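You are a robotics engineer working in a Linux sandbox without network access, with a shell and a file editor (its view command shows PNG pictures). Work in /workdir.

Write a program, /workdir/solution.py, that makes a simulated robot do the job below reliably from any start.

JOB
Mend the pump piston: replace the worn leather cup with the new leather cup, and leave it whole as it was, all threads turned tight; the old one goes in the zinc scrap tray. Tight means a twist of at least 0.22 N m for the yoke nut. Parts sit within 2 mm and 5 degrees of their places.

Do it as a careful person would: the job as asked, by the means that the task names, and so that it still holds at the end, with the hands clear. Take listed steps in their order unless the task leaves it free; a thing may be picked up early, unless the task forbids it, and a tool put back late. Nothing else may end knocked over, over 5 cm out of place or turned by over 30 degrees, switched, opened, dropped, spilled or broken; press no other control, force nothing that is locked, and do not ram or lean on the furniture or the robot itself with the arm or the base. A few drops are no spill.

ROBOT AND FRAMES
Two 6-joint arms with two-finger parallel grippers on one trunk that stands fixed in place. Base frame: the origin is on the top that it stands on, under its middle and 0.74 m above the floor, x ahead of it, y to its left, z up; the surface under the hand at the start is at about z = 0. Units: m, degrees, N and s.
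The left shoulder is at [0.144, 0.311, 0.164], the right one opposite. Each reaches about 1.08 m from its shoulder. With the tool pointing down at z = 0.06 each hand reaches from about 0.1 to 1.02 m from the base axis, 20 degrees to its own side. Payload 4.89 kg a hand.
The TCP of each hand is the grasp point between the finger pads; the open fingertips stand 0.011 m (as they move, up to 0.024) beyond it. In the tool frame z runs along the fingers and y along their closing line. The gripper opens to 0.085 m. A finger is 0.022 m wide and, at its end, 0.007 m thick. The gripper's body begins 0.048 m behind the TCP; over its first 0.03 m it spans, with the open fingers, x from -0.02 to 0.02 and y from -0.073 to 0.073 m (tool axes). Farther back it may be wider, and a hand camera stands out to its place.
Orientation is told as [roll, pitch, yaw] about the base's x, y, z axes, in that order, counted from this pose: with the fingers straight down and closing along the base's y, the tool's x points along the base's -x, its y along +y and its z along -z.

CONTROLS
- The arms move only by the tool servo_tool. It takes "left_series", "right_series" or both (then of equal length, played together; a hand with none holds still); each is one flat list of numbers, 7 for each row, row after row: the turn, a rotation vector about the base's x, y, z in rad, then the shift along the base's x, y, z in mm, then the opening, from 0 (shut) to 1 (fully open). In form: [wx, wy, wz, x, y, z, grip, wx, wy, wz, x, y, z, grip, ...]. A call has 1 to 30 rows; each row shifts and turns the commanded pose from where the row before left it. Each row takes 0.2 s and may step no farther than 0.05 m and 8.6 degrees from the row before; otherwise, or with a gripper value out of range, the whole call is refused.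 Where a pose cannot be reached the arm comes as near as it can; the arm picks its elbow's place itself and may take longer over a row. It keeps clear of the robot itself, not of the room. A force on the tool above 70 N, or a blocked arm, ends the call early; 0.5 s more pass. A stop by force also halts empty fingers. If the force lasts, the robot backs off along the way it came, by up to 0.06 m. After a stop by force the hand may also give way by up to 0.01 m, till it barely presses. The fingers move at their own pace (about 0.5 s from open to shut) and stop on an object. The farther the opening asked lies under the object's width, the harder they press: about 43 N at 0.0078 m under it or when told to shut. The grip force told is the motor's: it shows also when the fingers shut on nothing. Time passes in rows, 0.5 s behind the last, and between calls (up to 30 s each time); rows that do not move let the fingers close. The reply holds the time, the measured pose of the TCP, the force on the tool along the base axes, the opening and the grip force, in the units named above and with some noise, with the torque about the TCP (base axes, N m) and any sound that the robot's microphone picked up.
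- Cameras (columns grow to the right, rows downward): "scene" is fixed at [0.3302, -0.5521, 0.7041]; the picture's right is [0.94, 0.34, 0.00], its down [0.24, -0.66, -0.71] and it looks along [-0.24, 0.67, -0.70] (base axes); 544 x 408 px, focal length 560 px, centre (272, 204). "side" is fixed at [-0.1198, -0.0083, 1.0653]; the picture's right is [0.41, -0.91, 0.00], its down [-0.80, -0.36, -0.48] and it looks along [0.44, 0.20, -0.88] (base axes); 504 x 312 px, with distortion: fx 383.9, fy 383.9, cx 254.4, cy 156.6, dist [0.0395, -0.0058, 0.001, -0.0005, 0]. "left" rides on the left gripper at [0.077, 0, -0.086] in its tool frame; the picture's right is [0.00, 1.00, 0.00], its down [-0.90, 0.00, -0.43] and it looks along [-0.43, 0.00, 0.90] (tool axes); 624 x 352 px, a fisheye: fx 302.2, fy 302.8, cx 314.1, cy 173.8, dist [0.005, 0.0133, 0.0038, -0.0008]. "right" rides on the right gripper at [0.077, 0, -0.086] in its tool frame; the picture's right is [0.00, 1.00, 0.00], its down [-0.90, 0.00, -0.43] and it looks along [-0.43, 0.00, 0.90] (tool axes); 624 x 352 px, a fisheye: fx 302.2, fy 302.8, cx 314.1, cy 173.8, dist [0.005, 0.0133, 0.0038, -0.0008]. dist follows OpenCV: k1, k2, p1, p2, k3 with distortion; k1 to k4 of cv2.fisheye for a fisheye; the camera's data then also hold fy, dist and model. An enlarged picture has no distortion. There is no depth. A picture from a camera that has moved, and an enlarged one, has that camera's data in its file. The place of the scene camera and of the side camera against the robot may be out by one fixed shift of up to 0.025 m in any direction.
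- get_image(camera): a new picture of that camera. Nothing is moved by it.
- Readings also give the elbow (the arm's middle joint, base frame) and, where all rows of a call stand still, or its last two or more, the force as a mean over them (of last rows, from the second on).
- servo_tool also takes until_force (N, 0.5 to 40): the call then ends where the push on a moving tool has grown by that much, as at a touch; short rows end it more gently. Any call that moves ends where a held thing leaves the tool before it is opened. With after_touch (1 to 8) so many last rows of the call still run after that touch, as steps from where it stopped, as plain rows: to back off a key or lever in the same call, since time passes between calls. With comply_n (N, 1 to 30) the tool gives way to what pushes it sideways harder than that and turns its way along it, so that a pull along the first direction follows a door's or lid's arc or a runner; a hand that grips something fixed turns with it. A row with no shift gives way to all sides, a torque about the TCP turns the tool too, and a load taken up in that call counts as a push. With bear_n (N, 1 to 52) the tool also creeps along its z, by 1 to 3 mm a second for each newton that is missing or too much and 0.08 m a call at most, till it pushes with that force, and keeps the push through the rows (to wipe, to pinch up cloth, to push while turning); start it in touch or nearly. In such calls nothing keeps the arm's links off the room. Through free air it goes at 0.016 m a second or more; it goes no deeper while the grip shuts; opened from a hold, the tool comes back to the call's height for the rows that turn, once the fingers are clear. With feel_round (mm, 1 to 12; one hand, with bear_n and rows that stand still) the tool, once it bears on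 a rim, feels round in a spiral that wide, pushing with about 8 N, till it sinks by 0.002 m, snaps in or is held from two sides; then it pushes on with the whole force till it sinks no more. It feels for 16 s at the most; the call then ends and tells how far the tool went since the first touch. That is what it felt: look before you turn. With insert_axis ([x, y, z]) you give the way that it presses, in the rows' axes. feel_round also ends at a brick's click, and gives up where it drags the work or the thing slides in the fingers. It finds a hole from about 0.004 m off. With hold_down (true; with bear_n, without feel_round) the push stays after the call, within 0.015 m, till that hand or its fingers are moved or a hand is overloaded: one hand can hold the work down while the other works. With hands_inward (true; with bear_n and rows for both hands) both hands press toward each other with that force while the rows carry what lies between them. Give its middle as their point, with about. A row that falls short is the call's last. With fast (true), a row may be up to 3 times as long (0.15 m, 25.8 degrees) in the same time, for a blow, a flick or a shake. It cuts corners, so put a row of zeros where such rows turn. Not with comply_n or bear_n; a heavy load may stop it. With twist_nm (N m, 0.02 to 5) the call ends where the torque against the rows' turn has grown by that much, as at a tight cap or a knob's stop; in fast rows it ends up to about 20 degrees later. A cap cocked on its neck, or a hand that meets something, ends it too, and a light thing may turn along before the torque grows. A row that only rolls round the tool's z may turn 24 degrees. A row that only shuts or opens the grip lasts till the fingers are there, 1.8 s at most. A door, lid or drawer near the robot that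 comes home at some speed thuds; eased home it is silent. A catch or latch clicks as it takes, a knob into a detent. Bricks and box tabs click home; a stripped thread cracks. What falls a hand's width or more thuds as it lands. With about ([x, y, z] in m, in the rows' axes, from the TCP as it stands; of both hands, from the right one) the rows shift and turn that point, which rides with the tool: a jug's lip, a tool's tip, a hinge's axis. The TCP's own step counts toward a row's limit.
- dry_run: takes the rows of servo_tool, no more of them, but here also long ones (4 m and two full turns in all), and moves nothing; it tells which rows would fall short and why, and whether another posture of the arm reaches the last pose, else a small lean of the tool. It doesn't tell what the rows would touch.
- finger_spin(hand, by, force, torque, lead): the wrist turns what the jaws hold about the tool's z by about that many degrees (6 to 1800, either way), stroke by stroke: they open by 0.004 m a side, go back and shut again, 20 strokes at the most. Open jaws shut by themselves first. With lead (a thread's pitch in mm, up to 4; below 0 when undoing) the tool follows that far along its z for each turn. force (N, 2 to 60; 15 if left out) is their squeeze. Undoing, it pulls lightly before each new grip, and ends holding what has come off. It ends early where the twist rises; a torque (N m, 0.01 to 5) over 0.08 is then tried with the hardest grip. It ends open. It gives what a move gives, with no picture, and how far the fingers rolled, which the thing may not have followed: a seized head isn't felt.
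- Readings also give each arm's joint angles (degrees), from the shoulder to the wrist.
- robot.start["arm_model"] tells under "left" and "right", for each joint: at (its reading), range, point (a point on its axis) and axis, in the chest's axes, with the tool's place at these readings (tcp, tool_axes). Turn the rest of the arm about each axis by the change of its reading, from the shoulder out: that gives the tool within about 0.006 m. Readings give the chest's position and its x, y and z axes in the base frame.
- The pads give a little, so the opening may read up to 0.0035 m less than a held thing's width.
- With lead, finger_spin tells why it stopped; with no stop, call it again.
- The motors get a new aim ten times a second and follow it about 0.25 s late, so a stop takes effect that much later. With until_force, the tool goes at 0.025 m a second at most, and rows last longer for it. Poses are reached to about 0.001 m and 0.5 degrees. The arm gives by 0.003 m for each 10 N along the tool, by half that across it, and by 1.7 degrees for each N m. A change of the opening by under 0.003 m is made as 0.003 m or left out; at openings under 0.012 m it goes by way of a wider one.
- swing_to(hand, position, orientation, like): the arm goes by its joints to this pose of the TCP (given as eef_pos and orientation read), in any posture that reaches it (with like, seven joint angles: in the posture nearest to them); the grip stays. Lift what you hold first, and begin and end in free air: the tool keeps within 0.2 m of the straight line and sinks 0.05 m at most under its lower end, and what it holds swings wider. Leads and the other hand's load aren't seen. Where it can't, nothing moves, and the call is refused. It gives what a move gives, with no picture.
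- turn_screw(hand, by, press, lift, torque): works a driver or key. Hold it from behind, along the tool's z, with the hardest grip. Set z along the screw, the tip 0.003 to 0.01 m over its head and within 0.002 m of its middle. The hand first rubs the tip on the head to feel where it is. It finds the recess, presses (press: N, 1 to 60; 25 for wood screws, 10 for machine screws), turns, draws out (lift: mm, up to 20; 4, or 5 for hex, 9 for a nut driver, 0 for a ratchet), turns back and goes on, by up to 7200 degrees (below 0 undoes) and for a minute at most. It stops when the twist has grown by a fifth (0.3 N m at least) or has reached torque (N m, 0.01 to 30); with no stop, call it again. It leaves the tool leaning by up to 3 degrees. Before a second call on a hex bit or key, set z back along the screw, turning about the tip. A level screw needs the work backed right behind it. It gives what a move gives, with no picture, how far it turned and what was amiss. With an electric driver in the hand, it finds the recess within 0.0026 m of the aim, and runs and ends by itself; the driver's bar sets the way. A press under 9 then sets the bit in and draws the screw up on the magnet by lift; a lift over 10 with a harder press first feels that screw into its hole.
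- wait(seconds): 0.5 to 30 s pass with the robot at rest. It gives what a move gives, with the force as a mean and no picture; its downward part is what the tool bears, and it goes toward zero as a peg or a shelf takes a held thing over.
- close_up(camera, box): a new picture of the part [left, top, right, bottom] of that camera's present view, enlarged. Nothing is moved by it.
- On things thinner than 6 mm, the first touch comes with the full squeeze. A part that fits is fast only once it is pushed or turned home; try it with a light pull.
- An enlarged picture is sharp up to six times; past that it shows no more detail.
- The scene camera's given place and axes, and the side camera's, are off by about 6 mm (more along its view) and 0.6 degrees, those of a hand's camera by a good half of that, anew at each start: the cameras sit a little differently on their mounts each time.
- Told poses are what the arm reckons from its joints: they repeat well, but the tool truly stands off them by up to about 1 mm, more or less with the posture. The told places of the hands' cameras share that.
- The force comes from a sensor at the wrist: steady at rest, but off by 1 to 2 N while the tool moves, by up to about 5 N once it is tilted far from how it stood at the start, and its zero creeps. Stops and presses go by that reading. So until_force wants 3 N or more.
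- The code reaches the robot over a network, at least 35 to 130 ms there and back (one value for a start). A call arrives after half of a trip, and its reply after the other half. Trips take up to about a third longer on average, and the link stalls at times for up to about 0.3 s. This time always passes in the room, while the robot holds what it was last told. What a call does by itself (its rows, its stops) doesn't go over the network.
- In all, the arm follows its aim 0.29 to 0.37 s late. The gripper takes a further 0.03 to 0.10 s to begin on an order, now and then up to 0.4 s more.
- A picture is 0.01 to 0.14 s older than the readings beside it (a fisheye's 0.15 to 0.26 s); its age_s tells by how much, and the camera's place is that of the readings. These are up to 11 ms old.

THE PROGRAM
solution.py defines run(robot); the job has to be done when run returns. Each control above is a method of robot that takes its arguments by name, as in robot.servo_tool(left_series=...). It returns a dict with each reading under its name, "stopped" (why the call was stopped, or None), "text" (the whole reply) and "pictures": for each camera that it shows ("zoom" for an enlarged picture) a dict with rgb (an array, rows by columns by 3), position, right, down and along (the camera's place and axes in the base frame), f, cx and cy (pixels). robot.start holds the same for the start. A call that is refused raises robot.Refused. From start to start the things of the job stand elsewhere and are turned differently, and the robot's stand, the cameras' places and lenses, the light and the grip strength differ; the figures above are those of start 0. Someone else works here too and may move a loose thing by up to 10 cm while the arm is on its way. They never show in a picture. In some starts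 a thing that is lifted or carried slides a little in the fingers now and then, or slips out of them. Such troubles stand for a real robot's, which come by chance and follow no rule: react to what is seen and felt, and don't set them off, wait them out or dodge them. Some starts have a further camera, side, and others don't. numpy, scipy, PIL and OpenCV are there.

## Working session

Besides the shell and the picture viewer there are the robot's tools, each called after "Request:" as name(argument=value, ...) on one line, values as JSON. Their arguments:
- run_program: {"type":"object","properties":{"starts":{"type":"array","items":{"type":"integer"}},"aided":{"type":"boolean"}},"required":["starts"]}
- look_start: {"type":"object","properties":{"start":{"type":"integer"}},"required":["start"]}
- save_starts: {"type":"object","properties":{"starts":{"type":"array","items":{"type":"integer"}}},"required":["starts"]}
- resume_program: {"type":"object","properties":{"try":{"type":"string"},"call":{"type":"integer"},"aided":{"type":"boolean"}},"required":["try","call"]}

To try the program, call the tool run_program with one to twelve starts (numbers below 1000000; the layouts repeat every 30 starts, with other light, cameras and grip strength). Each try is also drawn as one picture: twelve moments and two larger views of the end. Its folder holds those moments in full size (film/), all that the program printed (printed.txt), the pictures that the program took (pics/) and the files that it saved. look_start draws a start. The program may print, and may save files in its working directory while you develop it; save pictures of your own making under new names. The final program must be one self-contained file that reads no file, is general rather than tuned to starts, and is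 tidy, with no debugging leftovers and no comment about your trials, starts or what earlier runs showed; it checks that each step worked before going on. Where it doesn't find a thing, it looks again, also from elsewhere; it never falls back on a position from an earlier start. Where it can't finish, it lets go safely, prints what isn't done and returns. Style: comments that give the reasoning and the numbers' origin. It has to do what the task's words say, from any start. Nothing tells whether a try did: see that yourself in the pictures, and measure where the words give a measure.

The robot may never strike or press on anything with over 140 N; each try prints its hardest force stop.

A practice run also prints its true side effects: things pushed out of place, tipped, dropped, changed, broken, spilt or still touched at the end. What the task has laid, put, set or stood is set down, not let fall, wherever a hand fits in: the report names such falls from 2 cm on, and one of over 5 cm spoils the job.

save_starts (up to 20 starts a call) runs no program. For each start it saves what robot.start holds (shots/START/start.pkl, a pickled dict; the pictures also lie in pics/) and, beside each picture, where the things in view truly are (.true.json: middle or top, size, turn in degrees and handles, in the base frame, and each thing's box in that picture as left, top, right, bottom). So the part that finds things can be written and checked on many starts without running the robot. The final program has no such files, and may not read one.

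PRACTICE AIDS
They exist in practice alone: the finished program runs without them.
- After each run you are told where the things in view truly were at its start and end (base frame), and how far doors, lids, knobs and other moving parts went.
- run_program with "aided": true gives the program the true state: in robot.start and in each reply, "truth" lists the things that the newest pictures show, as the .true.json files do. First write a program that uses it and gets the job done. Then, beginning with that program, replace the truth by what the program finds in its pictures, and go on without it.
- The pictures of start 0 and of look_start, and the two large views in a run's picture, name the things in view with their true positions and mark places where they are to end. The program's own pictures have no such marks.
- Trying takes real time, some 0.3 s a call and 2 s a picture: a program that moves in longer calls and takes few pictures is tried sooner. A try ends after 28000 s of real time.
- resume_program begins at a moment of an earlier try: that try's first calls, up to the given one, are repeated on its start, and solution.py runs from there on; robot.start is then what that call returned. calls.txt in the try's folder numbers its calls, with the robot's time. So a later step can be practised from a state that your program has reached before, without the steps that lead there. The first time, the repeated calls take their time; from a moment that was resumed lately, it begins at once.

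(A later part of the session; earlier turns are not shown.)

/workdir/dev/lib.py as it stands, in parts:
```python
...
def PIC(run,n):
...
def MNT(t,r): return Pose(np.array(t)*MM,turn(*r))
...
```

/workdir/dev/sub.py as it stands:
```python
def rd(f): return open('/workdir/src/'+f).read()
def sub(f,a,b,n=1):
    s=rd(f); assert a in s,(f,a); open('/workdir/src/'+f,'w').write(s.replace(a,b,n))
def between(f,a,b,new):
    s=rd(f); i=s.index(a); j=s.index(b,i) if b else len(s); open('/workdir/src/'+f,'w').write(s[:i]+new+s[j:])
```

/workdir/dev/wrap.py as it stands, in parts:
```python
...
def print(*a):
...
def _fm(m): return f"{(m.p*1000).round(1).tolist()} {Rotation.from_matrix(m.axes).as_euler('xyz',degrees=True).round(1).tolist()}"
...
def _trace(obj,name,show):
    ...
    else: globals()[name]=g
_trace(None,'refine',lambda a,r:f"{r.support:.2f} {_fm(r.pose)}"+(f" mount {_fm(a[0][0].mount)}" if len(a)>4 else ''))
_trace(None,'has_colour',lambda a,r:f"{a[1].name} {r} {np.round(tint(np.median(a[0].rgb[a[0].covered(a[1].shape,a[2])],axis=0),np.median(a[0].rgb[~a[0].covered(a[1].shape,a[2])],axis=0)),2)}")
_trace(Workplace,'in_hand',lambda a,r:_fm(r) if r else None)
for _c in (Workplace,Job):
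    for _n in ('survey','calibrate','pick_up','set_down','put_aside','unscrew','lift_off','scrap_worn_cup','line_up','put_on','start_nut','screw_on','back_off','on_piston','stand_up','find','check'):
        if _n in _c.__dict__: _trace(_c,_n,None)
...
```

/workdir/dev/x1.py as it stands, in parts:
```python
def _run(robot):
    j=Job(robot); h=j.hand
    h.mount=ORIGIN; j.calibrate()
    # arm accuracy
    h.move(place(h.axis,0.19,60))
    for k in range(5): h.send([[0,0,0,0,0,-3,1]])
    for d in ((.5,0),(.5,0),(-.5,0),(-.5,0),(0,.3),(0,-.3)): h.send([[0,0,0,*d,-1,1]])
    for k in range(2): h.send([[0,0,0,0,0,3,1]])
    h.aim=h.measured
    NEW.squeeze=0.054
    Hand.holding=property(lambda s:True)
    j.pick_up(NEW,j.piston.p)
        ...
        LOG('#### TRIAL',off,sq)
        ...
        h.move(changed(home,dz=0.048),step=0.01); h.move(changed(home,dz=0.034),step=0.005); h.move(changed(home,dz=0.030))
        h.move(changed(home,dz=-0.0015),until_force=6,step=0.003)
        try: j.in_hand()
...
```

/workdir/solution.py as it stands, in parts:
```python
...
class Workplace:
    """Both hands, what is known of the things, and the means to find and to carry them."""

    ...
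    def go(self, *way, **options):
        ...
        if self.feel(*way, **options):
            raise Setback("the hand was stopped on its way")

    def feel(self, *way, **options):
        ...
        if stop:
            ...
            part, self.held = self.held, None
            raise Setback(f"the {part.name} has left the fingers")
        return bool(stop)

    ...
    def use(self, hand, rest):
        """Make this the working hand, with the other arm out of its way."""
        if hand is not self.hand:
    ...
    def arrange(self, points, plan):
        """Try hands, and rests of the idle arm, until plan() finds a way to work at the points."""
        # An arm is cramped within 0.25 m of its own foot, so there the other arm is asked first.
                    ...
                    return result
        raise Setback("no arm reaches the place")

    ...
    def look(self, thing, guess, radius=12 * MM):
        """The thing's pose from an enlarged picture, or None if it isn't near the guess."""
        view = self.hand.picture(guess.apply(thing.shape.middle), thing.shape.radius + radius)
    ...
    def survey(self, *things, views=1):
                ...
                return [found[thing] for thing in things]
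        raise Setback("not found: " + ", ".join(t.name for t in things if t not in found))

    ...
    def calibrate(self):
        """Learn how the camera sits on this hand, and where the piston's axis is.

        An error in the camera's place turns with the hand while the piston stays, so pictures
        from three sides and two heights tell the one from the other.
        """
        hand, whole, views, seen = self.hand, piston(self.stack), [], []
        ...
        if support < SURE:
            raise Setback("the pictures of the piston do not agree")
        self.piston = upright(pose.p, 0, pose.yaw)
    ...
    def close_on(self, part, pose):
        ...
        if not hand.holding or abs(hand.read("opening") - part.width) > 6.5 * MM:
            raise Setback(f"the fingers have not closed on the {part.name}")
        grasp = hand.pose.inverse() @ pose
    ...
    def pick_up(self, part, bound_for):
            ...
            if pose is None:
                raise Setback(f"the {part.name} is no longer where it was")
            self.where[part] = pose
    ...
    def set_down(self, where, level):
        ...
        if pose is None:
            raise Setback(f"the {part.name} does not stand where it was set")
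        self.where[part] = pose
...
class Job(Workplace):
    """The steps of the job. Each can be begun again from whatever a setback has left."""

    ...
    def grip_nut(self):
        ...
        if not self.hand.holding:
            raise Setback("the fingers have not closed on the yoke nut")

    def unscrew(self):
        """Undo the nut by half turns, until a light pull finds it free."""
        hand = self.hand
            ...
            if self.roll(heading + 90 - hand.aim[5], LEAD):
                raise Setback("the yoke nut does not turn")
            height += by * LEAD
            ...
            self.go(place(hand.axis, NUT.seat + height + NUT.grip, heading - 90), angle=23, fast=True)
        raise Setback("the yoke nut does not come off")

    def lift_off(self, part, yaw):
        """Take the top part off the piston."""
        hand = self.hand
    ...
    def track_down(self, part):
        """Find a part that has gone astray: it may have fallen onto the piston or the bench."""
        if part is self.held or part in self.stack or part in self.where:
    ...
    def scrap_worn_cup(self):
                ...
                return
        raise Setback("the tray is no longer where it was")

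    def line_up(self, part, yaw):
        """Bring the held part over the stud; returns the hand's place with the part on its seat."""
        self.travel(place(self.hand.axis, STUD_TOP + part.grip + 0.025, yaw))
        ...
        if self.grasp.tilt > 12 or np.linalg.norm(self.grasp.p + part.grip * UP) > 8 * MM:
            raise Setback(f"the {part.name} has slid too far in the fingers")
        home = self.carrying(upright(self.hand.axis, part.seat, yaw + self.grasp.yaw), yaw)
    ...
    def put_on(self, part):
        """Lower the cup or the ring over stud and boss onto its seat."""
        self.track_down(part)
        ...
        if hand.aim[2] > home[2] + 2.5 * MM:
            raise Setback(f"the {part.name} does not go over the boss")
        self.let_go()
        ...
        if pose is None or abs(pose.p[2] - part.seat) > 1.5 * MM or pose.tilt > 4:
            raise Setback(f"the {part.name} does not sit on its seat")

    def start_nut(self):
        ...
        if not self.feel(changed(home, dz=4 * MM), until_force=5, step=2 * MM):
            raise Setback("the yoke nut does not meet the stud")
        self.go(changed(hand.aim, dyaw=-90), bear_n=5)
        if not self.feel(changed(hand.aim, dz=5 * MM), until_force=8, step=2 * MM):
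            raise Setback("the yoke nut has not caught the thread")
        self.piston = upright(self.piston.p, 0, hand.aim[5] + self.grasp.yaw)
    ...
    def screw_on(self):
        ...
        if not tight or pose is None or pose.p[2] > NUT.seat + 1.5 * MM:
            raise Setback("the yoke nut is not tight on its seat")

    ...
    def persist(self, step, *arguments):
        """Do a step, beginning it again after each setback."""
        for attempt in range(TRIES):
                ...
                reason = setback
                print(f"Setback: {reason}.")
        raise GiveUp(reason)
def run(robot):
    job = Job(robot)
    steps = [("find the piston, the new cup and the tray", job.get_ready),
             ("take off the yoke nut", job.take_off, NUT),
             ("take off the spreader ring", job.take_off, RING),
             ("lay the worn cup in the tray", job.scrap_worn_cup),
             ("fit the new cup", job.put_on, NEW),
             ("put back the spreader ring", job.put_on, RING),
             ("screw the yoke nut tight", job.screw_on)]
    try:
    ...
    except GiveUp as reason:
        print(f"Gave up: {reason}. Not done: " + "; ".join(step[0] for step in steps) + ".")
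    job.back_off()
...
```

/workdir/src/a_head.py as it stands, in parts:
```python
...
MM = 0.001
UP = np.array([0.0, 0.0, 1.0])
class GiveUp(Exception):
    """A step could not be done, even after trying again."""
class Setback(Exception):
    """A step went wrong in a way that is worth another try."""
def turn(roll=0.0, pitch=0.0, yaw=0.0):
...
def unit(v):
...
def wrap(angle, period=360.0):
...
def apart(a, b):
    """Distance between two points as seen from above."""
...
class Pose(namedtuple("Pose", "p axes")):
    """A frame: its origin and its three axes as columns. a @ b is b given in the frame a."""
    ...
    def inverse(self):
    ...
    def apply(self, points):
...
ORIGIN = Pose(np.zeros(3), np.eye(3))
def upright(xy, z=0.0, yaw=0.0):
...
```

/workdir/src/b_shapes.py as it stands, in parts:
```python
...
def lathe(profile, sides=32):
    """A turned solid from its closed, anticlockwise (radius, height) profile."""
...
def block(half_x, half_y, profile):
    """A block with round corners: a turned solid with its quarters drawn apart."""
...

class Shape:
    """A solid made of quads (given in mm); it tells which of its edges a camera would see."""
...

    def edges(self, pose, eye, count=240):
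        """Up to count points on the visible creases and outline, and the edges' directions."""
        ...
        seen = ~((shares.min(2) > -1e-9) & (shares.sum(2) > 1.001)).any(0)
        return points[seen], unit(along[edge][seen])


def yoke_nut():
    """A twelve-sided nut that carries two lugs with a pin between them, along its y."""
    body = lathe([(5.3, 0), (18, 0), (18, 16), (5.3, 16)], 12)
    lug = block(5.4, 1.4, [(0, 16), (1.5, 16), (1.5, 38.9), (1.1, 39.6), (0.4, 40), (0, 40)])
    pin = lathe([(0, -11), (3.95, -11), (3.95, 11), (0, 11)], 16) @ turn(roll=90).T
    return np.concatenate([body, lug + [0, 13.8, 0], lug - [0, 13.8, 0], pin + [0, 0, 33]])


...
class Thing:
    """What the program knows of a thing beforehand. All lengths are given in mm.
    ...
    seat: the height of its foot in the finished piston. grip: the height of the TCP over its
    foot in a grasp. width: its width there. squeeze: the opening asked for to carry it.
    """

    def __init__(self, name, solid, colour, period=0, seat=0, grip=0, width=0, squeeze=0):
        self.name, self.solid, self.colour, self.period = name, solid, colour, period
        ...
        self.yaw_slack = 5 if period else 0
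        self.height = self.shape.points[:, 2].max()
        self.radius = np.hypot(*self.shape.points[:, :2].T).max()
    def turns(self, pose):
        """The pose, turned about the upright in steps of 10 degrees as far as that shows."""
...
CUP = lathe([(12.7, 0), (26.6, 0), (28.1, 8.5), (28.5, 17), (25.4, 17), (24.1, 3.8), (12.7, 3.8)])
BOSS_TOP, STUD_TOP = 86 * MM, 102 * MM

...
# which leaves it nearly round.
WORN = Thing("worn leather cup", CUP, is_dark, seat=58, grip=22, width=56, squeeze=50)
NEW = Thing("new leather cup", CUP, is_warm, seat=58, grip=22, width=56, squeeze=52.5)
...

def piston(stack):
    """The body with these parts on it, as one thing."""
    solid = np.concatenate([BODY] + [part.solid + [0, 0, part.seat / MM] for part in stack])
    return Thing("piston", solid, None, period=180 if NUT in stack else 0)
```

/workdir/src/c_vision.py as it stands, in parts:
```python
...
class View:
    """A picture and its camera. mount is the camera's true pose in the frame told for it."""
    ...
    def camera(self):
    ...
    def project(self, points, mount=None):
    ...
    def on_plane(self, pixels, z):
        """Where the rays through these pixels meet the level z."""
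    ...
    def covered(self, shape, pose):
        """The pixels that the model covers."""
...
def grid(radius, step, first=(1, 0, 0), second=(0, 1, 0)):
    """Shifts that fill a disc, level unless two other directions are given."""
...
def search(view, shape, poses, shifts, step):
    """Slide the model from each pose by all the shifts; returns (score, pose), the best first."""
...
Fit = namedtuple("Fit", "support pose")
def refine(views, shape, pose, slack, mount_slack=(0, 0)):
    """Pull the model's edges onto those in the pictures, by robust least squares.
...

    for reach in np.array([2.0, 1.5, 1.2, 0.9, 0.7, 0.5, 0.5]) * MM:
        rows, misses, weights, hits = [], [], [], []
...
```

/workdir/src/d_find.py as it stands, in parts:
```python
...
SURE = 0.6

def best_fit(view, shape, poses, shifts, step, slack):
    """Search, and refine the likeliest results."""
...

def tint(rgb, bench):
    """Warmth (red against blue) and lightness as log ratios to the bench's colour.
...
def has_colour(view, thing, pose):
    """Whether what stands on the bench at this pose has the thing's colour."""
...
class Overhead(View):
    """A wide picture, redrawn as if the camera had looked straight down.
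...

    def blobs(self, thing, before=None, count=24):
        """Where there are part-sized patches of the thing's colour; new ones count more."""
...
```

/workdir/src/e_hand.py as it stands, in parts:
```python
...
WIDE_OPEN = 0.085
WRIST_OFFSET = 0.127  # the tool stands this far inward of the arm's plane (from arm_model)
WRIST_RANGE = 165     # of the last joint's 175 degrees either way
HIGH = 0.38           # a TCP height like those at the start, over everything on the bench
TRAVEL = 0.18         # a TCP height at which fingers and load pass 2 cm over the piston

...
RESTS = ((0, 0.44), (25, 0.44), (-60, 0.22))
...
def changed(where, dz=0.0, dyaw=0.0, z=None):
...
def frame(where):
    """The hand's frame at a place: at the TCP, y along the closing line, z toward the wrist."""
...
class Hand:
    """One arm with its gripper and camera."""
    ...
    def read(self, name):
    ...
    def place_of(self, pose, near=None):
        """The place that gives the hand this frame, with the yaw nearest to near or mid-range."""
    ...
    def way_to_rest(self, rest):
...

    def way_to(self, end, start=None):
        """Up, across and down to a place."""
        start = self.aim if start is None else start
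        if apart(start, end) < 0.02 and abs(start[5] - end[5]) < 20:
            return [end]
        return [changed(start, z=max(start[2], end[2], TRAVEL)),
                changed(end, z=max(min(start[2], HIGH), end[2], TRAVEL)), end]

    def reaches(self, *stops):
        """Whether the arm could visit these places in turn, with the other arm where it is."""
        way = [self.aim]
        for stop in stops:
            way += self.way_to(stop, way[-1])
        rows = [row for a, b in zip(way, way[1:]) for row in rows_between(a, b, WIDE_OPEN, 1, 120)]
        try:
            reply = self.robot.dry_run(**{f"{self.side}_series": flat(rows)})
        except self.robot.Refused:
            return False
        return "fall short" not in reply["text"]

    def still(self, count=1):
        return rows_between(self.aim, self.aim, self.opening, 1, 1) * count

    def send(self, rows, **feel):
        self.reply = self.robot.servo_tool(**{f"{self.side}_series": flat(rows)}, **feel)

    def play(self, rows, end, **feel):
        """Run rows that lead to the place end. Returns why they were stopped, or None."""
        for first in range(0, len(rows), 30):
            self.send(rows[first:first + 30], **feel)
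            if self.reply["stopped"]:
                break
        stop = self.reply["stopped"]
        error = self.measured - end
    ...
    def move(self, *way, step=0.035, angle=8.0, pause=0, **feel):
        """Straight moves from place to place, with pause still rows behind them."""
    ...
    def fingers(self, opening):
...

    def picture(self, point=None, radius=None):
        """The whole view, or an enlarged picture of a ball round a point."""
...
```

View /workdir/pics/m1.png

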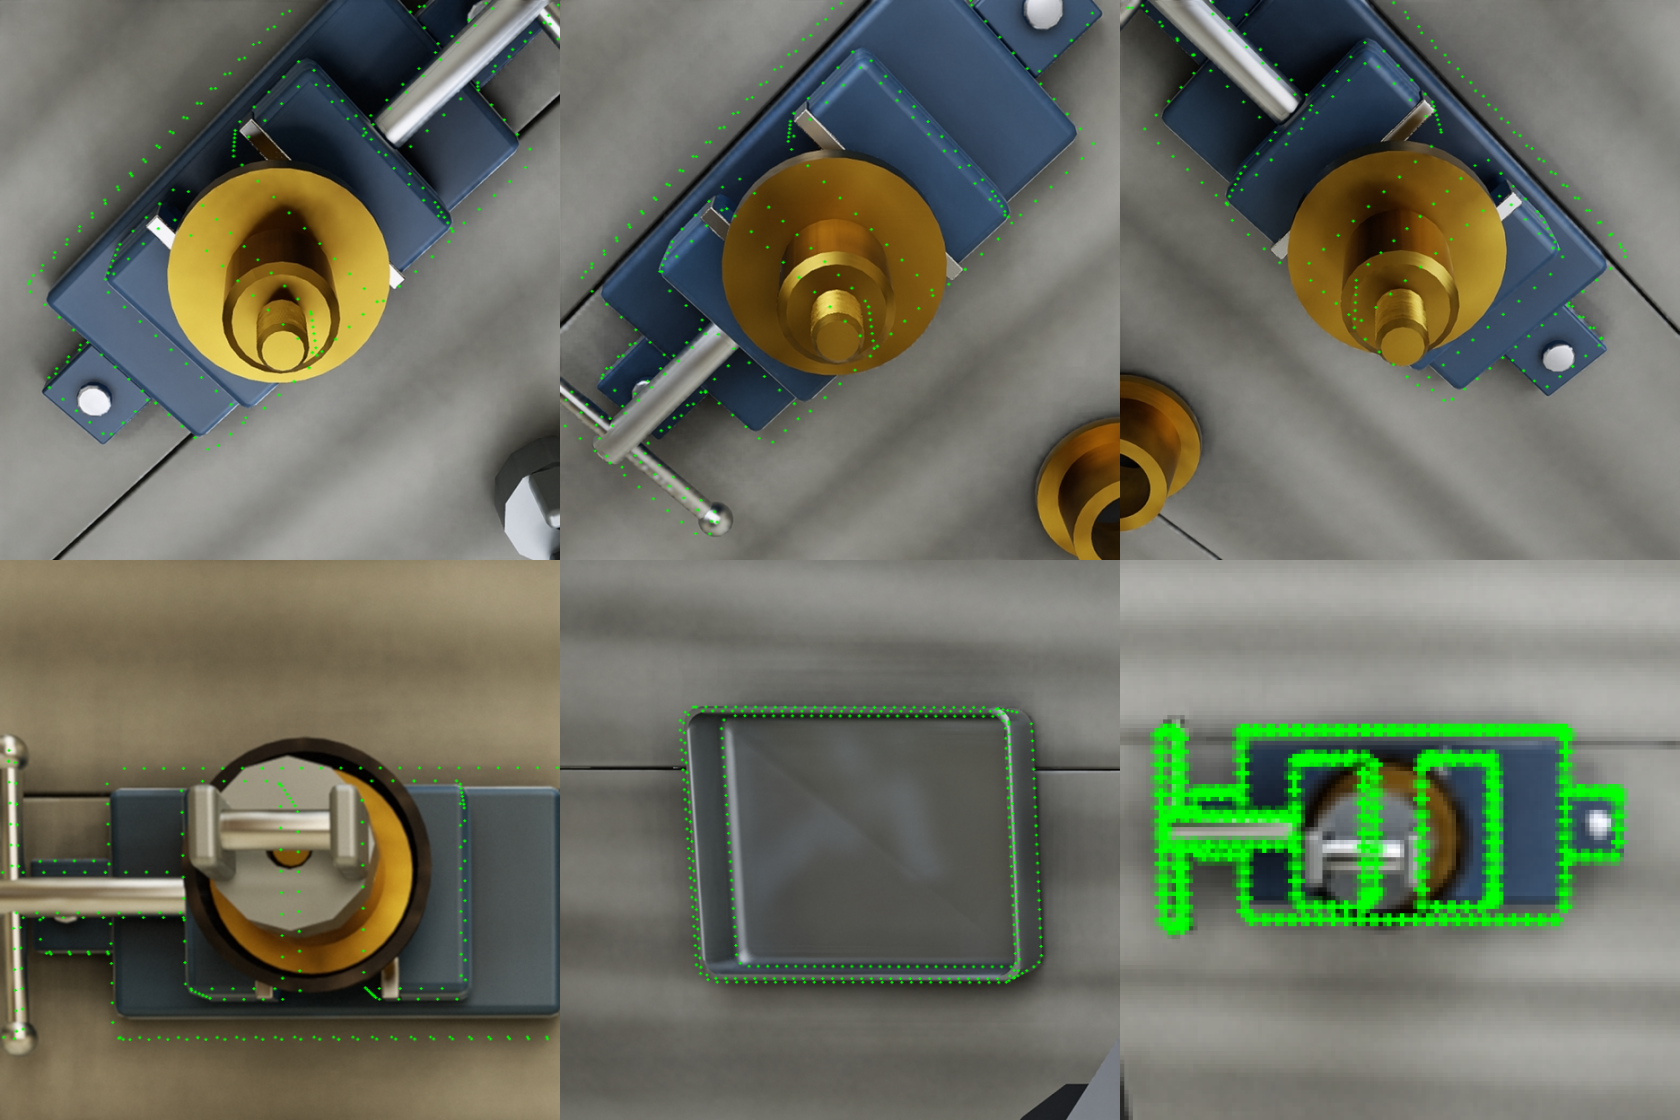

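```bash
cd /workdir && cat > dev/t6.py <<'E'
exec(open('/workdir/dev/lib.py').read())
import itertools
vs=[(View(PIC('013_start6',3),MNT([-4.5,2.1,2.2],[.1,.1,.1])),upright((.301,-.25))),(View(PIC('017_start12',7),MNT([0,0,11],[0,0,0])),upright((.197,-.248))),(View(PIC('017_start7',3),MNT([-.4,-1.4,4.6],[.2,0,0])),upright((.2,-.15))),(View(PIC('013_start6',17),MNT([-4.5,2.1,2.2],[.1,.1,.1])),upright((.301,-.25)))]
res=[]
for half,wall,h,taper in itertools.product((53.5,54,54.5,55),(1.5,2.5),(20,22),(0,1.5)):
    r=half-47; T=Shape(block(47,57,[(0,0),(r-taper,0),(r,h),(r-wall,h),(r-wall-taper,3),(0,3)]))
    fs=[best_fit(v,T,[p],grid(.006,.001),.001,(3,3,1,0,0,0)) for v,p in vs]
    res.append((np.mean([f.support for f in fs]).round(3),half,wall,h,taper,[round(f.support,2) for f in fs]))
for r in sorted(res)[::-1][:6]: print(r)
E
python dev/t6.py; sed -n '/^class Workplace/,$p' src/f_job.py | wc -l; python - <<'E'
import pickle
s=pickle.load(open('/workdir/shots/0/start.pkl','rb')); print(s['arm_model']['right'])
E
```

```text
(np.float64(0.736), 54.5, 1.5, 22, 0, [0.76, 0.75, 0.77, 0.67])
(np.float64(0.734), 55, 2.5, 20, 1.5, [0.77, 0.67, 0.78, 0.72])
(np.float64(0.73), 54, 1.5, 22, 0, [0.72, 0.74, 0.77, 0.69])
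(np.float64(0.708), 54.5, 1.5, 20, 1.5, [0.61, 0.73, 0.81, 0.68])
(np.float64(0.707), 55, 2.5, 22, 0, [0.77, 0.68, 0.65, 0.73])
(np.float64(0.704), 53.5, 1.5, 20, 0, [0.65, 0.68, 0.72, 0.77])
254
{'at': [40.26, 6.77, 0.0, 81.47, 88.26, 89.98, 40.26], 'range': [[-170.0, 170.0], [-95.0, 112.0], [0.0, 0.0], [2.0, 164.0], [-66.0, 273.0], [-170.0, 170.0], [-175.0, 175.0]], 'point': [[0.06, -0.42, 0.0], [-0.0292, -0.3147, 0.0], [-0.0292, -0.3147, 0.0], [0.0937, -0.3823, 0.4221], [0.3927, -0.1291, 0.4341], [0.3106, -0.0321, 0.4341], [0.3869, 0.0325, 0.3341]], 'axis': [[0.0, 0.0, 1.0], [-0.6463, 0.7631, 0.0], [0.0, 0.0, 0.0], [-0.6463, 0.7631, 0.0], [0.6463, -0.7631, 0.0], [-0.7631, -0.6463, -0.0002], [0.0, 0.0004, -1.0]], 'slides': [False, False, False, False, False, False, False], 'tcp': [0.3869, 0.0326, 0.1921], 'tool_axes': [[-1.0, -0.0001, 0.0], [-0.0001, 1.0, 0.0004], [0.0, 0.0004, -1.0]]}
```

```bash
cd /workdir && cp -r src src_v1 && python - <<'E'
exec(open('dev/sub.py').read())
# ---- shapes
sub('b_shapes.py','''class Shape:''','''def box(half_x, y_from, y_to, top):
    profile = [(0, 0), (1, 0), (1, top), (0, top)]
    return block(half_x - 1, (y_to - y_from) / 2 - 1, profile) + [0, (y_from + y_to) / 2, 0]


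class Shape:''')
sub('b_shapes.py','count=240','count=320')
sub('b_shapes.py','''        return points[seen], unit(along[edge][seen])
''','''        return points[seen], unit(along[edge][seen])

    def lowest(self, pose):
        return pose.apply(self.points)[:, 2].min()

    def resting(self, axes, spot):
        """The pose with these axes that has its middle over a spot and just touches its level."""
        x, y, _ = axes @ self.middle
        return Pose(spot - [x, y, (self.points @ axes[2]).min()], axes)
''')
sub('b_shapes.py','''    foot in a grasp. width: its width there. squeeze: the opening asked for to carry it.
''','''    foot in a grasp from above. waist: the height at which to take it when it has fallen over.
    width: its width between the pads. squeeze: the opening asked for to carry it.
''')
between('b_shapes.py','    def __init__(self, name, solid','        self.height =','''    def __init__(self, name, solid, colour, period=0, seat=0, grip=0, waist=0, width=0, squeeze=0):
        self.name, self.solid, self.colour, self.period = name, solid, colour, period
        self.seat, self.grip, self.waist = seat * MM, grip * MM, waist * MM
        self.width, self.squeeze = width * MM, squeeze * MM
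        self.shape = Shape(solid)
''')
between('b_shapes.py','WORN = Thing','def piston','''WORN = Thing("worn leather cup", CUP, is_dark, seat=58, grip=22, waist=9, width=56, squeeze=50)
NEW = Thing("new leather cup", CUP, is_warm, seat=58, grip=22, waist=9, width=56, squeeze=52.5)
RING = Thing("spreader ring", SPREADER, is_warm, seat=62, grip=39, waist=23, width=35, squeeze=20)
NUT = Thing("yoke nut", yoke_nut(), is_grey, 180, seat=90, grip=26, waist=12, width=36, squeeze=24)
PARTS = (WORN, NEW, RING, NUT)

TRAY = Thing("scrap tray", block(47, 57, [(0, 0), (7.5, 0), (7.5, 22), (6, 22), (6, 3), (0, 3)]),
             is_grey, 180)
TRAY_FLOOR = 4 * MM

# The vice (plate, feet, jaws, screw, tommy bar) is bolted down along the bench, round the piston.
VICE = Shape(box(29, -60, 60, 10), box(12, -82, 82, 8), box(25, -35, 35, 45),
             box(5, -85, -35, 38), box(41, -86, -77, 37))
POST = Shape(lathe([(0, 0), (60, 0), (60, 300), (0, 300)]))  # the robot's own camera post


''')
sub('b_shapes.py','BOSS_TOP, STUD','SPREADER = lathe([(12.4, 0), (23.5, 0), (23.5, 6), (17.45, 6), (17.45, 28), (12.4, 28)])\nBOSS_TOP, STUD')
sub('b_shapes.py','Thing("piston", solid, None, period=180','Thing("piston", solid, is_warm, 180')
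sub('c_vision.py','''    for reach in np.array([2.0, 1.5, 1.2, 0.9, 0.7, 0.5, 0.5]) * MM:''','''    for reach in np.array([2.0, 1.5, 1.2, 0.9, 0.7, 0.5, 0.5]) * max(MM, shape.radius / 50):''')
# ---- finding
between('d_find.py','def best_fit','def tint','''def best_fit(view, shape, poses, shifts, step, slack, spin=False, tries=3):
    """Search, and refine the likeliest results. spin: the turn about its own axis shows."""
    fits = [refine([view], shape, pose, slack)
            for _, pose in search(view, shape, poses, shifts, step)[:tries]]
    # Spin and distance hang on few and small edges: go over them again once the rest fits.
    pose = max(fits, key=lambda fit: fit.support).pose
    spun = [pose @ upright((0, 0), 0, yaw) for yaw in (range(-90, 90, 3) if spin else [0])]
    fits = [refine([view], shape, pose, slack)
            for _, pose in search(view, shape, spun, np.zeros((1, 3)), MM / 2)[:2]]
    return max(fits, key=lambda fit: fit.support)


def layers(view, point, shifts, heights):
    """The level shifts, repeated at these heights along the line of sight to a point."""
    ray = view.camera.p - point
    return np.concatenate([shifts + ray * height / ray[2] for height in heights])


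def match(view, thing, pose, radius, depth=0.0):
    """The best fit of a thing within radius of a pose, and within depth of its height.

    An upright thing may have any yaw; one that has fallen over must lie much as the pose says.
    """
    step = max(MM, radius / 20)
    heights = np.linspace(-depth, depth, 1 + 2 * round(depth / (5 * MM)))
    shifts = layers(view, pose.apply(thing.shape.middle), grid(radius, step), heights)
    if pose.tilt > 0.1:
        return best_fit(view, thing.shape, [pose], shifts, step, (3, 3, 3, 5, 5, 5), thing.period)
    slack = (3, 3, 0.5 + depth / MM, 0, 0, 5 if thing.period else 0)
    return best_fit(view, thing.shape, thing.turns(pose), shifts, step, slack, thing.period)


def match_fallen(view, part, point, top):
    """The best fit of a part that lies any way up near the line of sight to a point, on
    something no higher than top."""
    # 240 directions of its axis, spread evenly over a ball by the golden angle: 13 degrees apart.
    tilts = np.degrees(np.arccos(np.linspace(1, -1, 240)))
    ray = view.camera.p - point
    spot = (point + ray * (0.02 - point[2]) / ray[2]) * [1, 1, 0]
    poses = [part.shape.resting(turn(0, tilt, 137.5 * index) @ turn(yaw=spin), spot)
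             for index, tilt in enumerate(tilts) for spin in range(0, part.period or 1, 30)]
    shifts = layers(view, point, grid(0.02, 2 * MM), np.arange(0, top + MM, 0.02))
    return best_fit(view, part.shape, poses, shifts, 2 * MM, (5, 5, 15, 10, 10, 10), part.period, 16)


''')
between('d_find.py','    def blobs(',None,'''    def blobs(self, thing, weight=1.0):
        """Where there are part-sized patches of the thing's colour, the weightiest first."""
        local = cv2.medianBlur(self.rgb.astype(np.uint8), 81).astype(np.float32)
        likeness = np.minimum(np.hypot(*tint(self.rgb, local)) / 0.25, 1) ** 2
        likeness = likeness * thing.colour(self.warmth, self.lightness) * self.shown * weight
        mass = ndimage.gaussian_filter(likeness, 14 * MM / self.PIXEL)
        v, u = np.nonzero((mass == ndimage.maximum_filter(mass, 25)) & (mass > 0.01))
        best = np.argsort(-mass[v, u])[:24]
        return self.on_plane(np.c_[u, v][best], thing.shape.middle[2])

    def guesses(self, thing, weight=1.0):
        """Poses at which the thing may stand upright on the bench, the likeliest first."""
        if thing is TRAY:  # it has much the bench's colour, so its outline is sought everywhere
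            places, radius, step = self.ground[56::112, 48::112].reshape(-1, 3), 0.1, 5 * MM
        else:
            places, radius, step = self.blobs(thing, weight), 0.024, 1.5 * MM
        found = [search(self, thing.shape, thing.turns(upright(place)), grid(radius, step), step)[0]
                 for place in places]
        return [pose for _, pose in sorted(found, key=lambda item: -item[0])]


class Room:
    """The free space over the bench, from its bare pixels and from solids as (shape, pose)."""

    CELL = 3 * Overhead.PIXEL

    def __init__(self, bare, solids):
        # The opening drops the planks' seams. Of the other things no height is known: they are
        # taken to rise from their outline as the leaning leaflet does, up to its 0.27 m.
        clutter = ndimage.binary_opening(~bare, np.ones((4, 4)))[::3, ::3]
        inward = ndimage.distance_transform_edt(clutter) * self.CELL
        heights = clutter * np.minimum(0.03 + 1.5 * inward, 0.27)
        for shape, pose in solids:
            for quad in pose.apply(shape.quads):
                corners = np.rint(self.cells(quad)[:, 1::-1]).astype(np.int32)
                patch = cv2.fillConvexPoly(np.zeros_like(heights), corners, quad[:, 2].max())
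                heights = np.maximum(heights, patch)
        free = (np.arange(90) + 0.5) * self.CELL > heights[..., None]
        self.distance = (ndimage.distance_transform_edt(free) - 0.5) * self.CELL

    def cells(self, points):
        x, y, z = points.T
        return np.c_[Overhead.TOP - y, x - Overhead.LEFT, z - self.CELL / 2] / self.CELL

    def at(self, points):
        """The distance from each point to the nearest thing on the bench."""
        return ndimage.map_coordinates(self.distance, self.cells(points).T, order=1, mode="nearest")

''')
# ---- hand
sub('e_hand.py','TRAVEL = 0.18         # a TCP height at which fingers and load pass 2 cm over the piston','TRAVEL = 0.165        # a TCP height at which fingers and load pass over the piston\nTIP = 0.021           # how far the half-open fingertips stand beyond the TCP')
between('e_hand.py','    def way_to(self','    def reaches','''    def way_to(self, end, start=None):
        """Up, across and down to a place. A hand that leans far is carried across upright."""
        start = self.aim if start is None else start
        if apart(start, end) < 0.02 and np.abs(start - end)[3:].max() < 20:
            return [end]
        over = (changed(start, z=max(start[2], end[2], TRAVEL)),
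                changed(end, z=max(min(start[2], HIGH), end[2], TRAVEL)))
        level = [place(p, p[2], p[5]) for p in over if frame(p).tilt > 22]
        return [over[0], *level, over[1], end]

    def crowding(self, pose, opening, room):
        """How tight the room is for the hand at this pose: 0 if it has 25 mm to spare all round,
        some 1 where it nearly touches a thing, and infinite where it must not go."""
        half = opening / 2 / MM
        # Balls (x, y, z, radius in mm) round fingertips, knuckles, gripper, camera and wrist.
        balls = np.array(
            [(x, side * (half + 4), z, 4) for x in (-7, 7) for side in (-1, 1) for z in (-13, -3)]
            + [(0, side * (half + 13), z, 14) for side in (-1, 1) for z in (14, 34)]
            + [(0, y, 68, 22) for y in (-52, -26, 0, 26, 52)]
            + [(-77, 0, 86, 25), (0, 0, 120, 42), (0, 0, 175, 45), (0, 0, 242, 62)]) * MM
        centres = pose.apply(balls[:, :3])
        # By arm_model the next joint lies 0.1 m from the wrist, square to the tool and along the
        # arm's plane, and the forearm ends beside that.
        normal = turn(yaw=self.heading(centres[-1]))[:, 1]
        joint = centres[-1] + 0.1 * unit(np.cross(pose.axes[:, 2], normal))
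        centres = np.vstack([centres, joint, joint - self.inward * WRIST_OFFSET * normal])
        radii = np.r_[balls[:, 3], 0.062, 0.062]
        spare, bulky = room.at(centres) - radii, radii > 0.024
        if (centres[:, 2] - radii)[bulky].min() < 0.01 or (pose.tilt > 15 and spare[bulky].min() < 0):
            return np.inf
        return (np.maximum(1 - spare / 0.025, 0) ** 2).sum() / 4 + max(-spare.min(), 0) / MM

''')
sub('e_hand.py','''    def reaches(self, *stops):''','''    def reaches(self, *stops):''')
E
cat > src/f_job.py <<'E'

# ---------------------------------------------------------------------------------------------
# Looking, reaching and carrying
# ---------------------------------------------------------------------------------------------

# Places from which a hand camera sees the whole working patch; leaning the hand by 20 degrees
# points the camera nearly straight down. From each, the fingers hide another part of the bench.
OUTLOOKS = [place(xy, HIGH, pitch=20)
            for xy in ((0.3, 0.05), (0.36, -0.08), (0.36, 0.16), (0.46, 0), (0.24, -0.03))]

GENTLY = {"until_force": 4, "step": 3 * MM}  # just over the force sensor's drift in motion

# How far the hand may lean about its closing line to stand a fallen part up again. Toward the
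# camera's side (below 0) the camera would come too near the bench beyond that.
LEANS = np.arange(-40, 61, 10)


def askew(part, axes):
    """The angle by which a part is off its right way up. The worn cup may lie either way."""
    tilt = Pose(None, axes).tilt
    return min(tilt, 180 - tilt) if part is WORN else tilt


def grasps(part, pose):
    """The poses of the hand in which the fingers could close on a part that lies at this pose."""
    found = []
    if pose.tilt < 35:  # along its axis
        found += [pose @ upright((0, 0), part.grip, yaw)
                  for yaw in range(0, 360, 90 if part.period else 20)]
    if pose.tilt > 10:  # with the closing line level and across its axis, 10 mm up the pads
        bearing = np.degrees(np.arctan2(pose.axes[1, 2], pose.axes[0, 2]))
        yaws = range(0, 360, 20) if pose.tilt > 172 else (bearing, bearing + 180)
        found += [Pose(pose.apply(part.waist * UP), turn(0, lean, yaw)) @ upright((0, 0), 0.011)
                  for yaw in yaws for lean in LEANS]
        if abs(pose.tilt - 90) < 25 and part in (RING, NUT):  # end to end, out of a tight spot
            found += [upright(pose.apply(part.shape.middle), pose.apply(part.shape.middle)[2] + 0.005,
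                              bearing + side) for side in (-90, 90)]
    tips = np.array([(x, y, -TIP) for x in (-0.011, 0.011) for y in (-0.03, 0.03)])
    return [grasp @ upright((0, 0), max(MM - grasp.apply(tips)[:, 2].min(), 0) / grasp.axes[2, 2])
            for grasp in found]


class Workplace:
    """Both hands, what is known of the things, and the means to find and to carry them."""

    def __init__(self, robot):
        self.robot = robot
        self.hand, self.idle = Hand(robot, "right"), Hand(robot, "left")
        self.rest = None                # how the idle arm rests
        self.stack = [WORN, RING, NUT]  # the parts on the piston, from the bottom up
        self.piston = None              # its pose; the yaw is that of the nut
        self.where = {}                 # the poses of the loose things, as last seen
        self.bare = np.zeros(Overhead.SIZE[::-1], bool)  # what has been seen to be bare bench
        self.held = None                # the part in the fingers,
        self.grasp = None               # and its pose in the hand's frame

    # Moving

    def feel(self, *way, **options):
        """A move of the working hand that may end at a touch; tells whether it did."""
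        stop = self.hand.move(*way, **options)
        if self.held and not self.hand.holding:
            part, self.held = self.held, None
            raise Setback(f"the {part.name} has left the fingers")
        return bool(stop)

    def go(self, *way, **options):
        """A move that ought to meet nothing."""
        if self.feel(*way, **options):
            raise Setback("the hand was stopped on its way")

    def travel(self, end):
        self.go(*self.hand.way_to(end), pause=2)  # a picture is up to 0.26 s old: stand still first

    def use(self, hand, rest):
        """Make this the working hand, with the other arm out of its way."""
        if hand is not self.hand:
            self.hand, self.idle, self.rest = hand, self.hand, None
        if rest != self.rest:
            stopped = self.idle.move(*self.idle.way_to_rest(rest))
            self.rest = None if stopped else rest

    def arrange(self, points, plan):
        """Try hands, and rests of the idle arm, until plan() finds a way to work at the points."""
        # An arm is cramped within 0.25 m of its own foot, so there the other arm is asked first.
        hands = sorted([self.hand] if self.held else [self.hand, self.idle],
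                       key=lambda hand: min(apart(point, hand.foot) for point in points) < 0.25)
        for hand in hands:
            for rest in sorted(RESTS, key=lambda rest: rest != self.rest):
                self.use(hand, rest)
                if hand.axis is None and hand.reaches(*self.calibration_places()[::2]):
                    self.calibrate()
                result = None if hand.axis is None else plan()
                if result is not None:
                    return result
        raise Setback("no arm reaches the place")

    def choose(self, options, opening, room):
        """Of (cost, pose of the hand) options, the place of the cheapest that the arm reaches."""
        hand, ranked = self.hand, []
        for cost, pose in options:
            where = hand.place_of(pose)
            if abs(where[5] - hand.heading(where)) < WRIST_RANGE:
                cost += hand.crowding(pose, opening, room) + abs(where[5] - hand.aim[5]) / 3000
                ranked.append((cost, where))
        ranked.sort(key=lambda item: item[0])
        refused = []
        for cost, where in ranked:
            if cost == np.inf or cost > ranked[0][0] + 5 or len(refused) == 40:
                break
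            if any(apart(where, other) < 0.05 and np.abs(where - other)[3:].max() < 5
                   for other in refused):
                continue
            if hand.reaches(where):
                return where
            refused.append(where)
        return None

    def room(self, without=None):
        solids = [(POST, ORIGIN), (VICE, upright(self.piston.p)),
                  (piston(self.stack).shape, self.piston)]
        return Room(self.bare, solids + [(thing.shape, pose) for thing, pose in self.where.items()
                                         if thing is not without])

    # Looking

    def judge(self, view, thing, fit):
        """The pose of a fit, or None if that isn't the thing."""
        support, pose = fit
        if support < SURE or (thing in PARTS and not has_colour(view, thing, pose)):
            return None
        # Before its calibration a camera's height may be out by over 1 cm.
        on_bench = self.hand.axis is None or abs(pose.p[2]) < 2.5 * MM or thing is TRAY
        return upright(pose.p, 0, pose.yaw) if on_bench and pose.tilt < 4 else pose

    def look(self, thing, guess, radius=12 * MM):
        """The thing's pose from an enlarged picture, or None if it isn't near the guess."""
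        view = self.hand.picture(guess.apply(thing.shape.middle), thing.shape.radius + radius)
        depth = 15 * MM if self.hand.axis is None else 5 * MM
        return self.judge(view, thing, match(view, thing, guess, radius, depth))

    def look_for_fallen(self, part, points):
        """The pose of a part that lies any way up at one of these points, or None."""
        best = Fit(0, None)
        for point in points:
            view = self.hand.picture(point, part.shape.radius + 0.025)
            near_vice = apart(view.on_plane(view.project(point), 0.06), self.piston.p) < 0.09
            fit = match_fallen(view, part, point, STUD_TOP if near_vice else 0)
            resting = -5 * MM < part.shape.lowest(fit.pose) < (0.11 if near_vice else 0.03)
            pose = self.judge(view, part, fit) if resting else None
            if pose and fit.support > best.support:
                best = Fit(fit.support, pose)
            if best.support > 0.78:
                break
        return best.pose

    def survey(self, *things, views=1, near=None):
        """Find things anywhere on the bench. A part that was lost near a point may have fallen."""
        found = {}
        self.use(self.hand, RESTS[0])
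        self.hand.opening = WIDE_OPEN
        for count, outlook in enumerate(OUTLOOKS, 1):
            if not self.hand.reaches(outlook):
                continue
            self.travel(outlook)
            overhead = Overhead(self.hand.picture())
            weight = 1.0 if near is None else self.likely(overhead, near)
            for thing in things:
                if thing not in found:
                    poses = (self.look(thing, guess) for guess in overhead.guesses(thing, weight)[:3])
                    pose = next(filter(None, poses), None)
                    if pose is None and near is not None:
                        pose = self.look_for_fallen(thing, [*overhead.blobs(thing, weight)[:3],
                                                            self.piston.p + BOSS_TOP * UP])
                    if pose:
                        found[thing] = pose
            self.bare |= overhead.bare | self.known_pixels(overhead, found)
            if len(found) == len(things) and count >= views:
                break
        if len(found) < len(things):
            raise Setback("not found: " + ", ".join(t.name for t in things if t not in found))
        return [found[thing] for thing in things]

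    def known_pixels(self, overhead, found, margin=12 * MM):
        """The pixels that show the job's own things; the margin takes in their shadows."""
        poses = {**self.where, **found}
        if self.piston:
            poses[piston(self.stack)] = self.piston
        mask = np.zeros_like(self.bare)
        for thing, pose in poses.items():
            mask |= overhead.covered(thing.shape, pose)
            if thing.name == "piston":
                mask |= overhead.covered(VICE, upright(pose.p))
        return ndimage.distance_transform_edt(~mask) * overhead.PIXEL <= margin if poses else mask

    def likely(self, overhead, near):
        """A weight for each pixel: a lost part most likely lies on formerly bare bench, not far
        from where it was lost."""
        distance = np.linalg.norm(overhead.ground[..., :2] - near[:2], axis=-1)
        unexplained = self.bare & ~self.known_pixels(overhead, {}, 2 * MM)
        return np.where(unexplained, 1, 0.25) / (1 + (distance / 0.2) ** 2)

    def calibration_places(self):
        heading = self.hand.heading(self.piston.p)
        return [place(self.piston.p, z, heading + yaw)
                for z, yaw in ((0.21, 90), (0.165, 90), (0.165, 0), (0.165, -90), (0.21, -90))]

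    def calibrate(self):
        """Learn how the camera sits on this hand, and where the piston's axis is.

        An error in the camera's place turns with the hand while the piston stays, so pictures
        from three sides and two heights tell the one from the other.
        """
        hand, whole, views, fits = self.hand, piston(self.stack), [], []
        hand.opening = WIDE_OPEN
        self.go(*hand.way_to(self.calibration_places()[0])[:-1], self.calibration_places()[0])
        for where in self.calibration_places():
            self.go(where, pause=2)
            views.append(hand.picture(self.piston.apply(whole.shape.middle), 0.06))
            fits.append(match(views[-1], whole, self.piston, 25 * MM, 15 * MM))
        weights = np.repeat([fit.support ** 4 for fit in fits], 3)
        equations = np.concatenate([np.c_[np.eye(3)[:, :2], -view.told.axes] for view in views])
        seen = np.concatenate([fit.pose.p for fit in fits])
        x = np.linalg.lstsq(equations * weights[:, None], seen * weights, rcond=None)[0]
        for view in views:
            view.mount = Pose(x[2:], np.eye(3))
        guess = upright(x, 0, max(fits, key=lambda fit: fit.support).pose.yaw)
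        support, pose = refine(views, whole.shape, guess,
                               (3, 3, 0.2, 0, 0, 3 if whole.period else 0), (3, 0.4))
        if support < SURE:
            raise Setback("the pictures of the piston do not agree")
        self.piston = upright(pose.p, 0, pose.yaw)
        hand.mount, hand.axis = views[0].mount, self.piston.p

    def on_piston(self, part):
        """The pose of a part that sits squarely on the piston, at any height; else None."""
        seat = upright(self.hand.axis, part.seat, self.piston.yaw)
        view = self.hand.picture(seat.apply(part.shape.middle + 0.01 * UP), part.shape.radius + 0.015)
        support, pose = best_fit(view, part.shape, part.turns(seat), np.outer(range(30), MM * UP), MM,
                                 (0.3, 0.3, 3, 2, 2, 5 if part.period else 0), part.period)
        square = apart(pose.p, seat.p) < 2 * MM and pose.tilt < 6
        return pose if support > SURE and square else None

    def look_in_hand(self):
        """Measure the grasp anew, as the part may have slid or swung. Tells whether it was seen."""
        hand, part, shape, grasp = self.hand, self.held, self.held.shape, self.grasp
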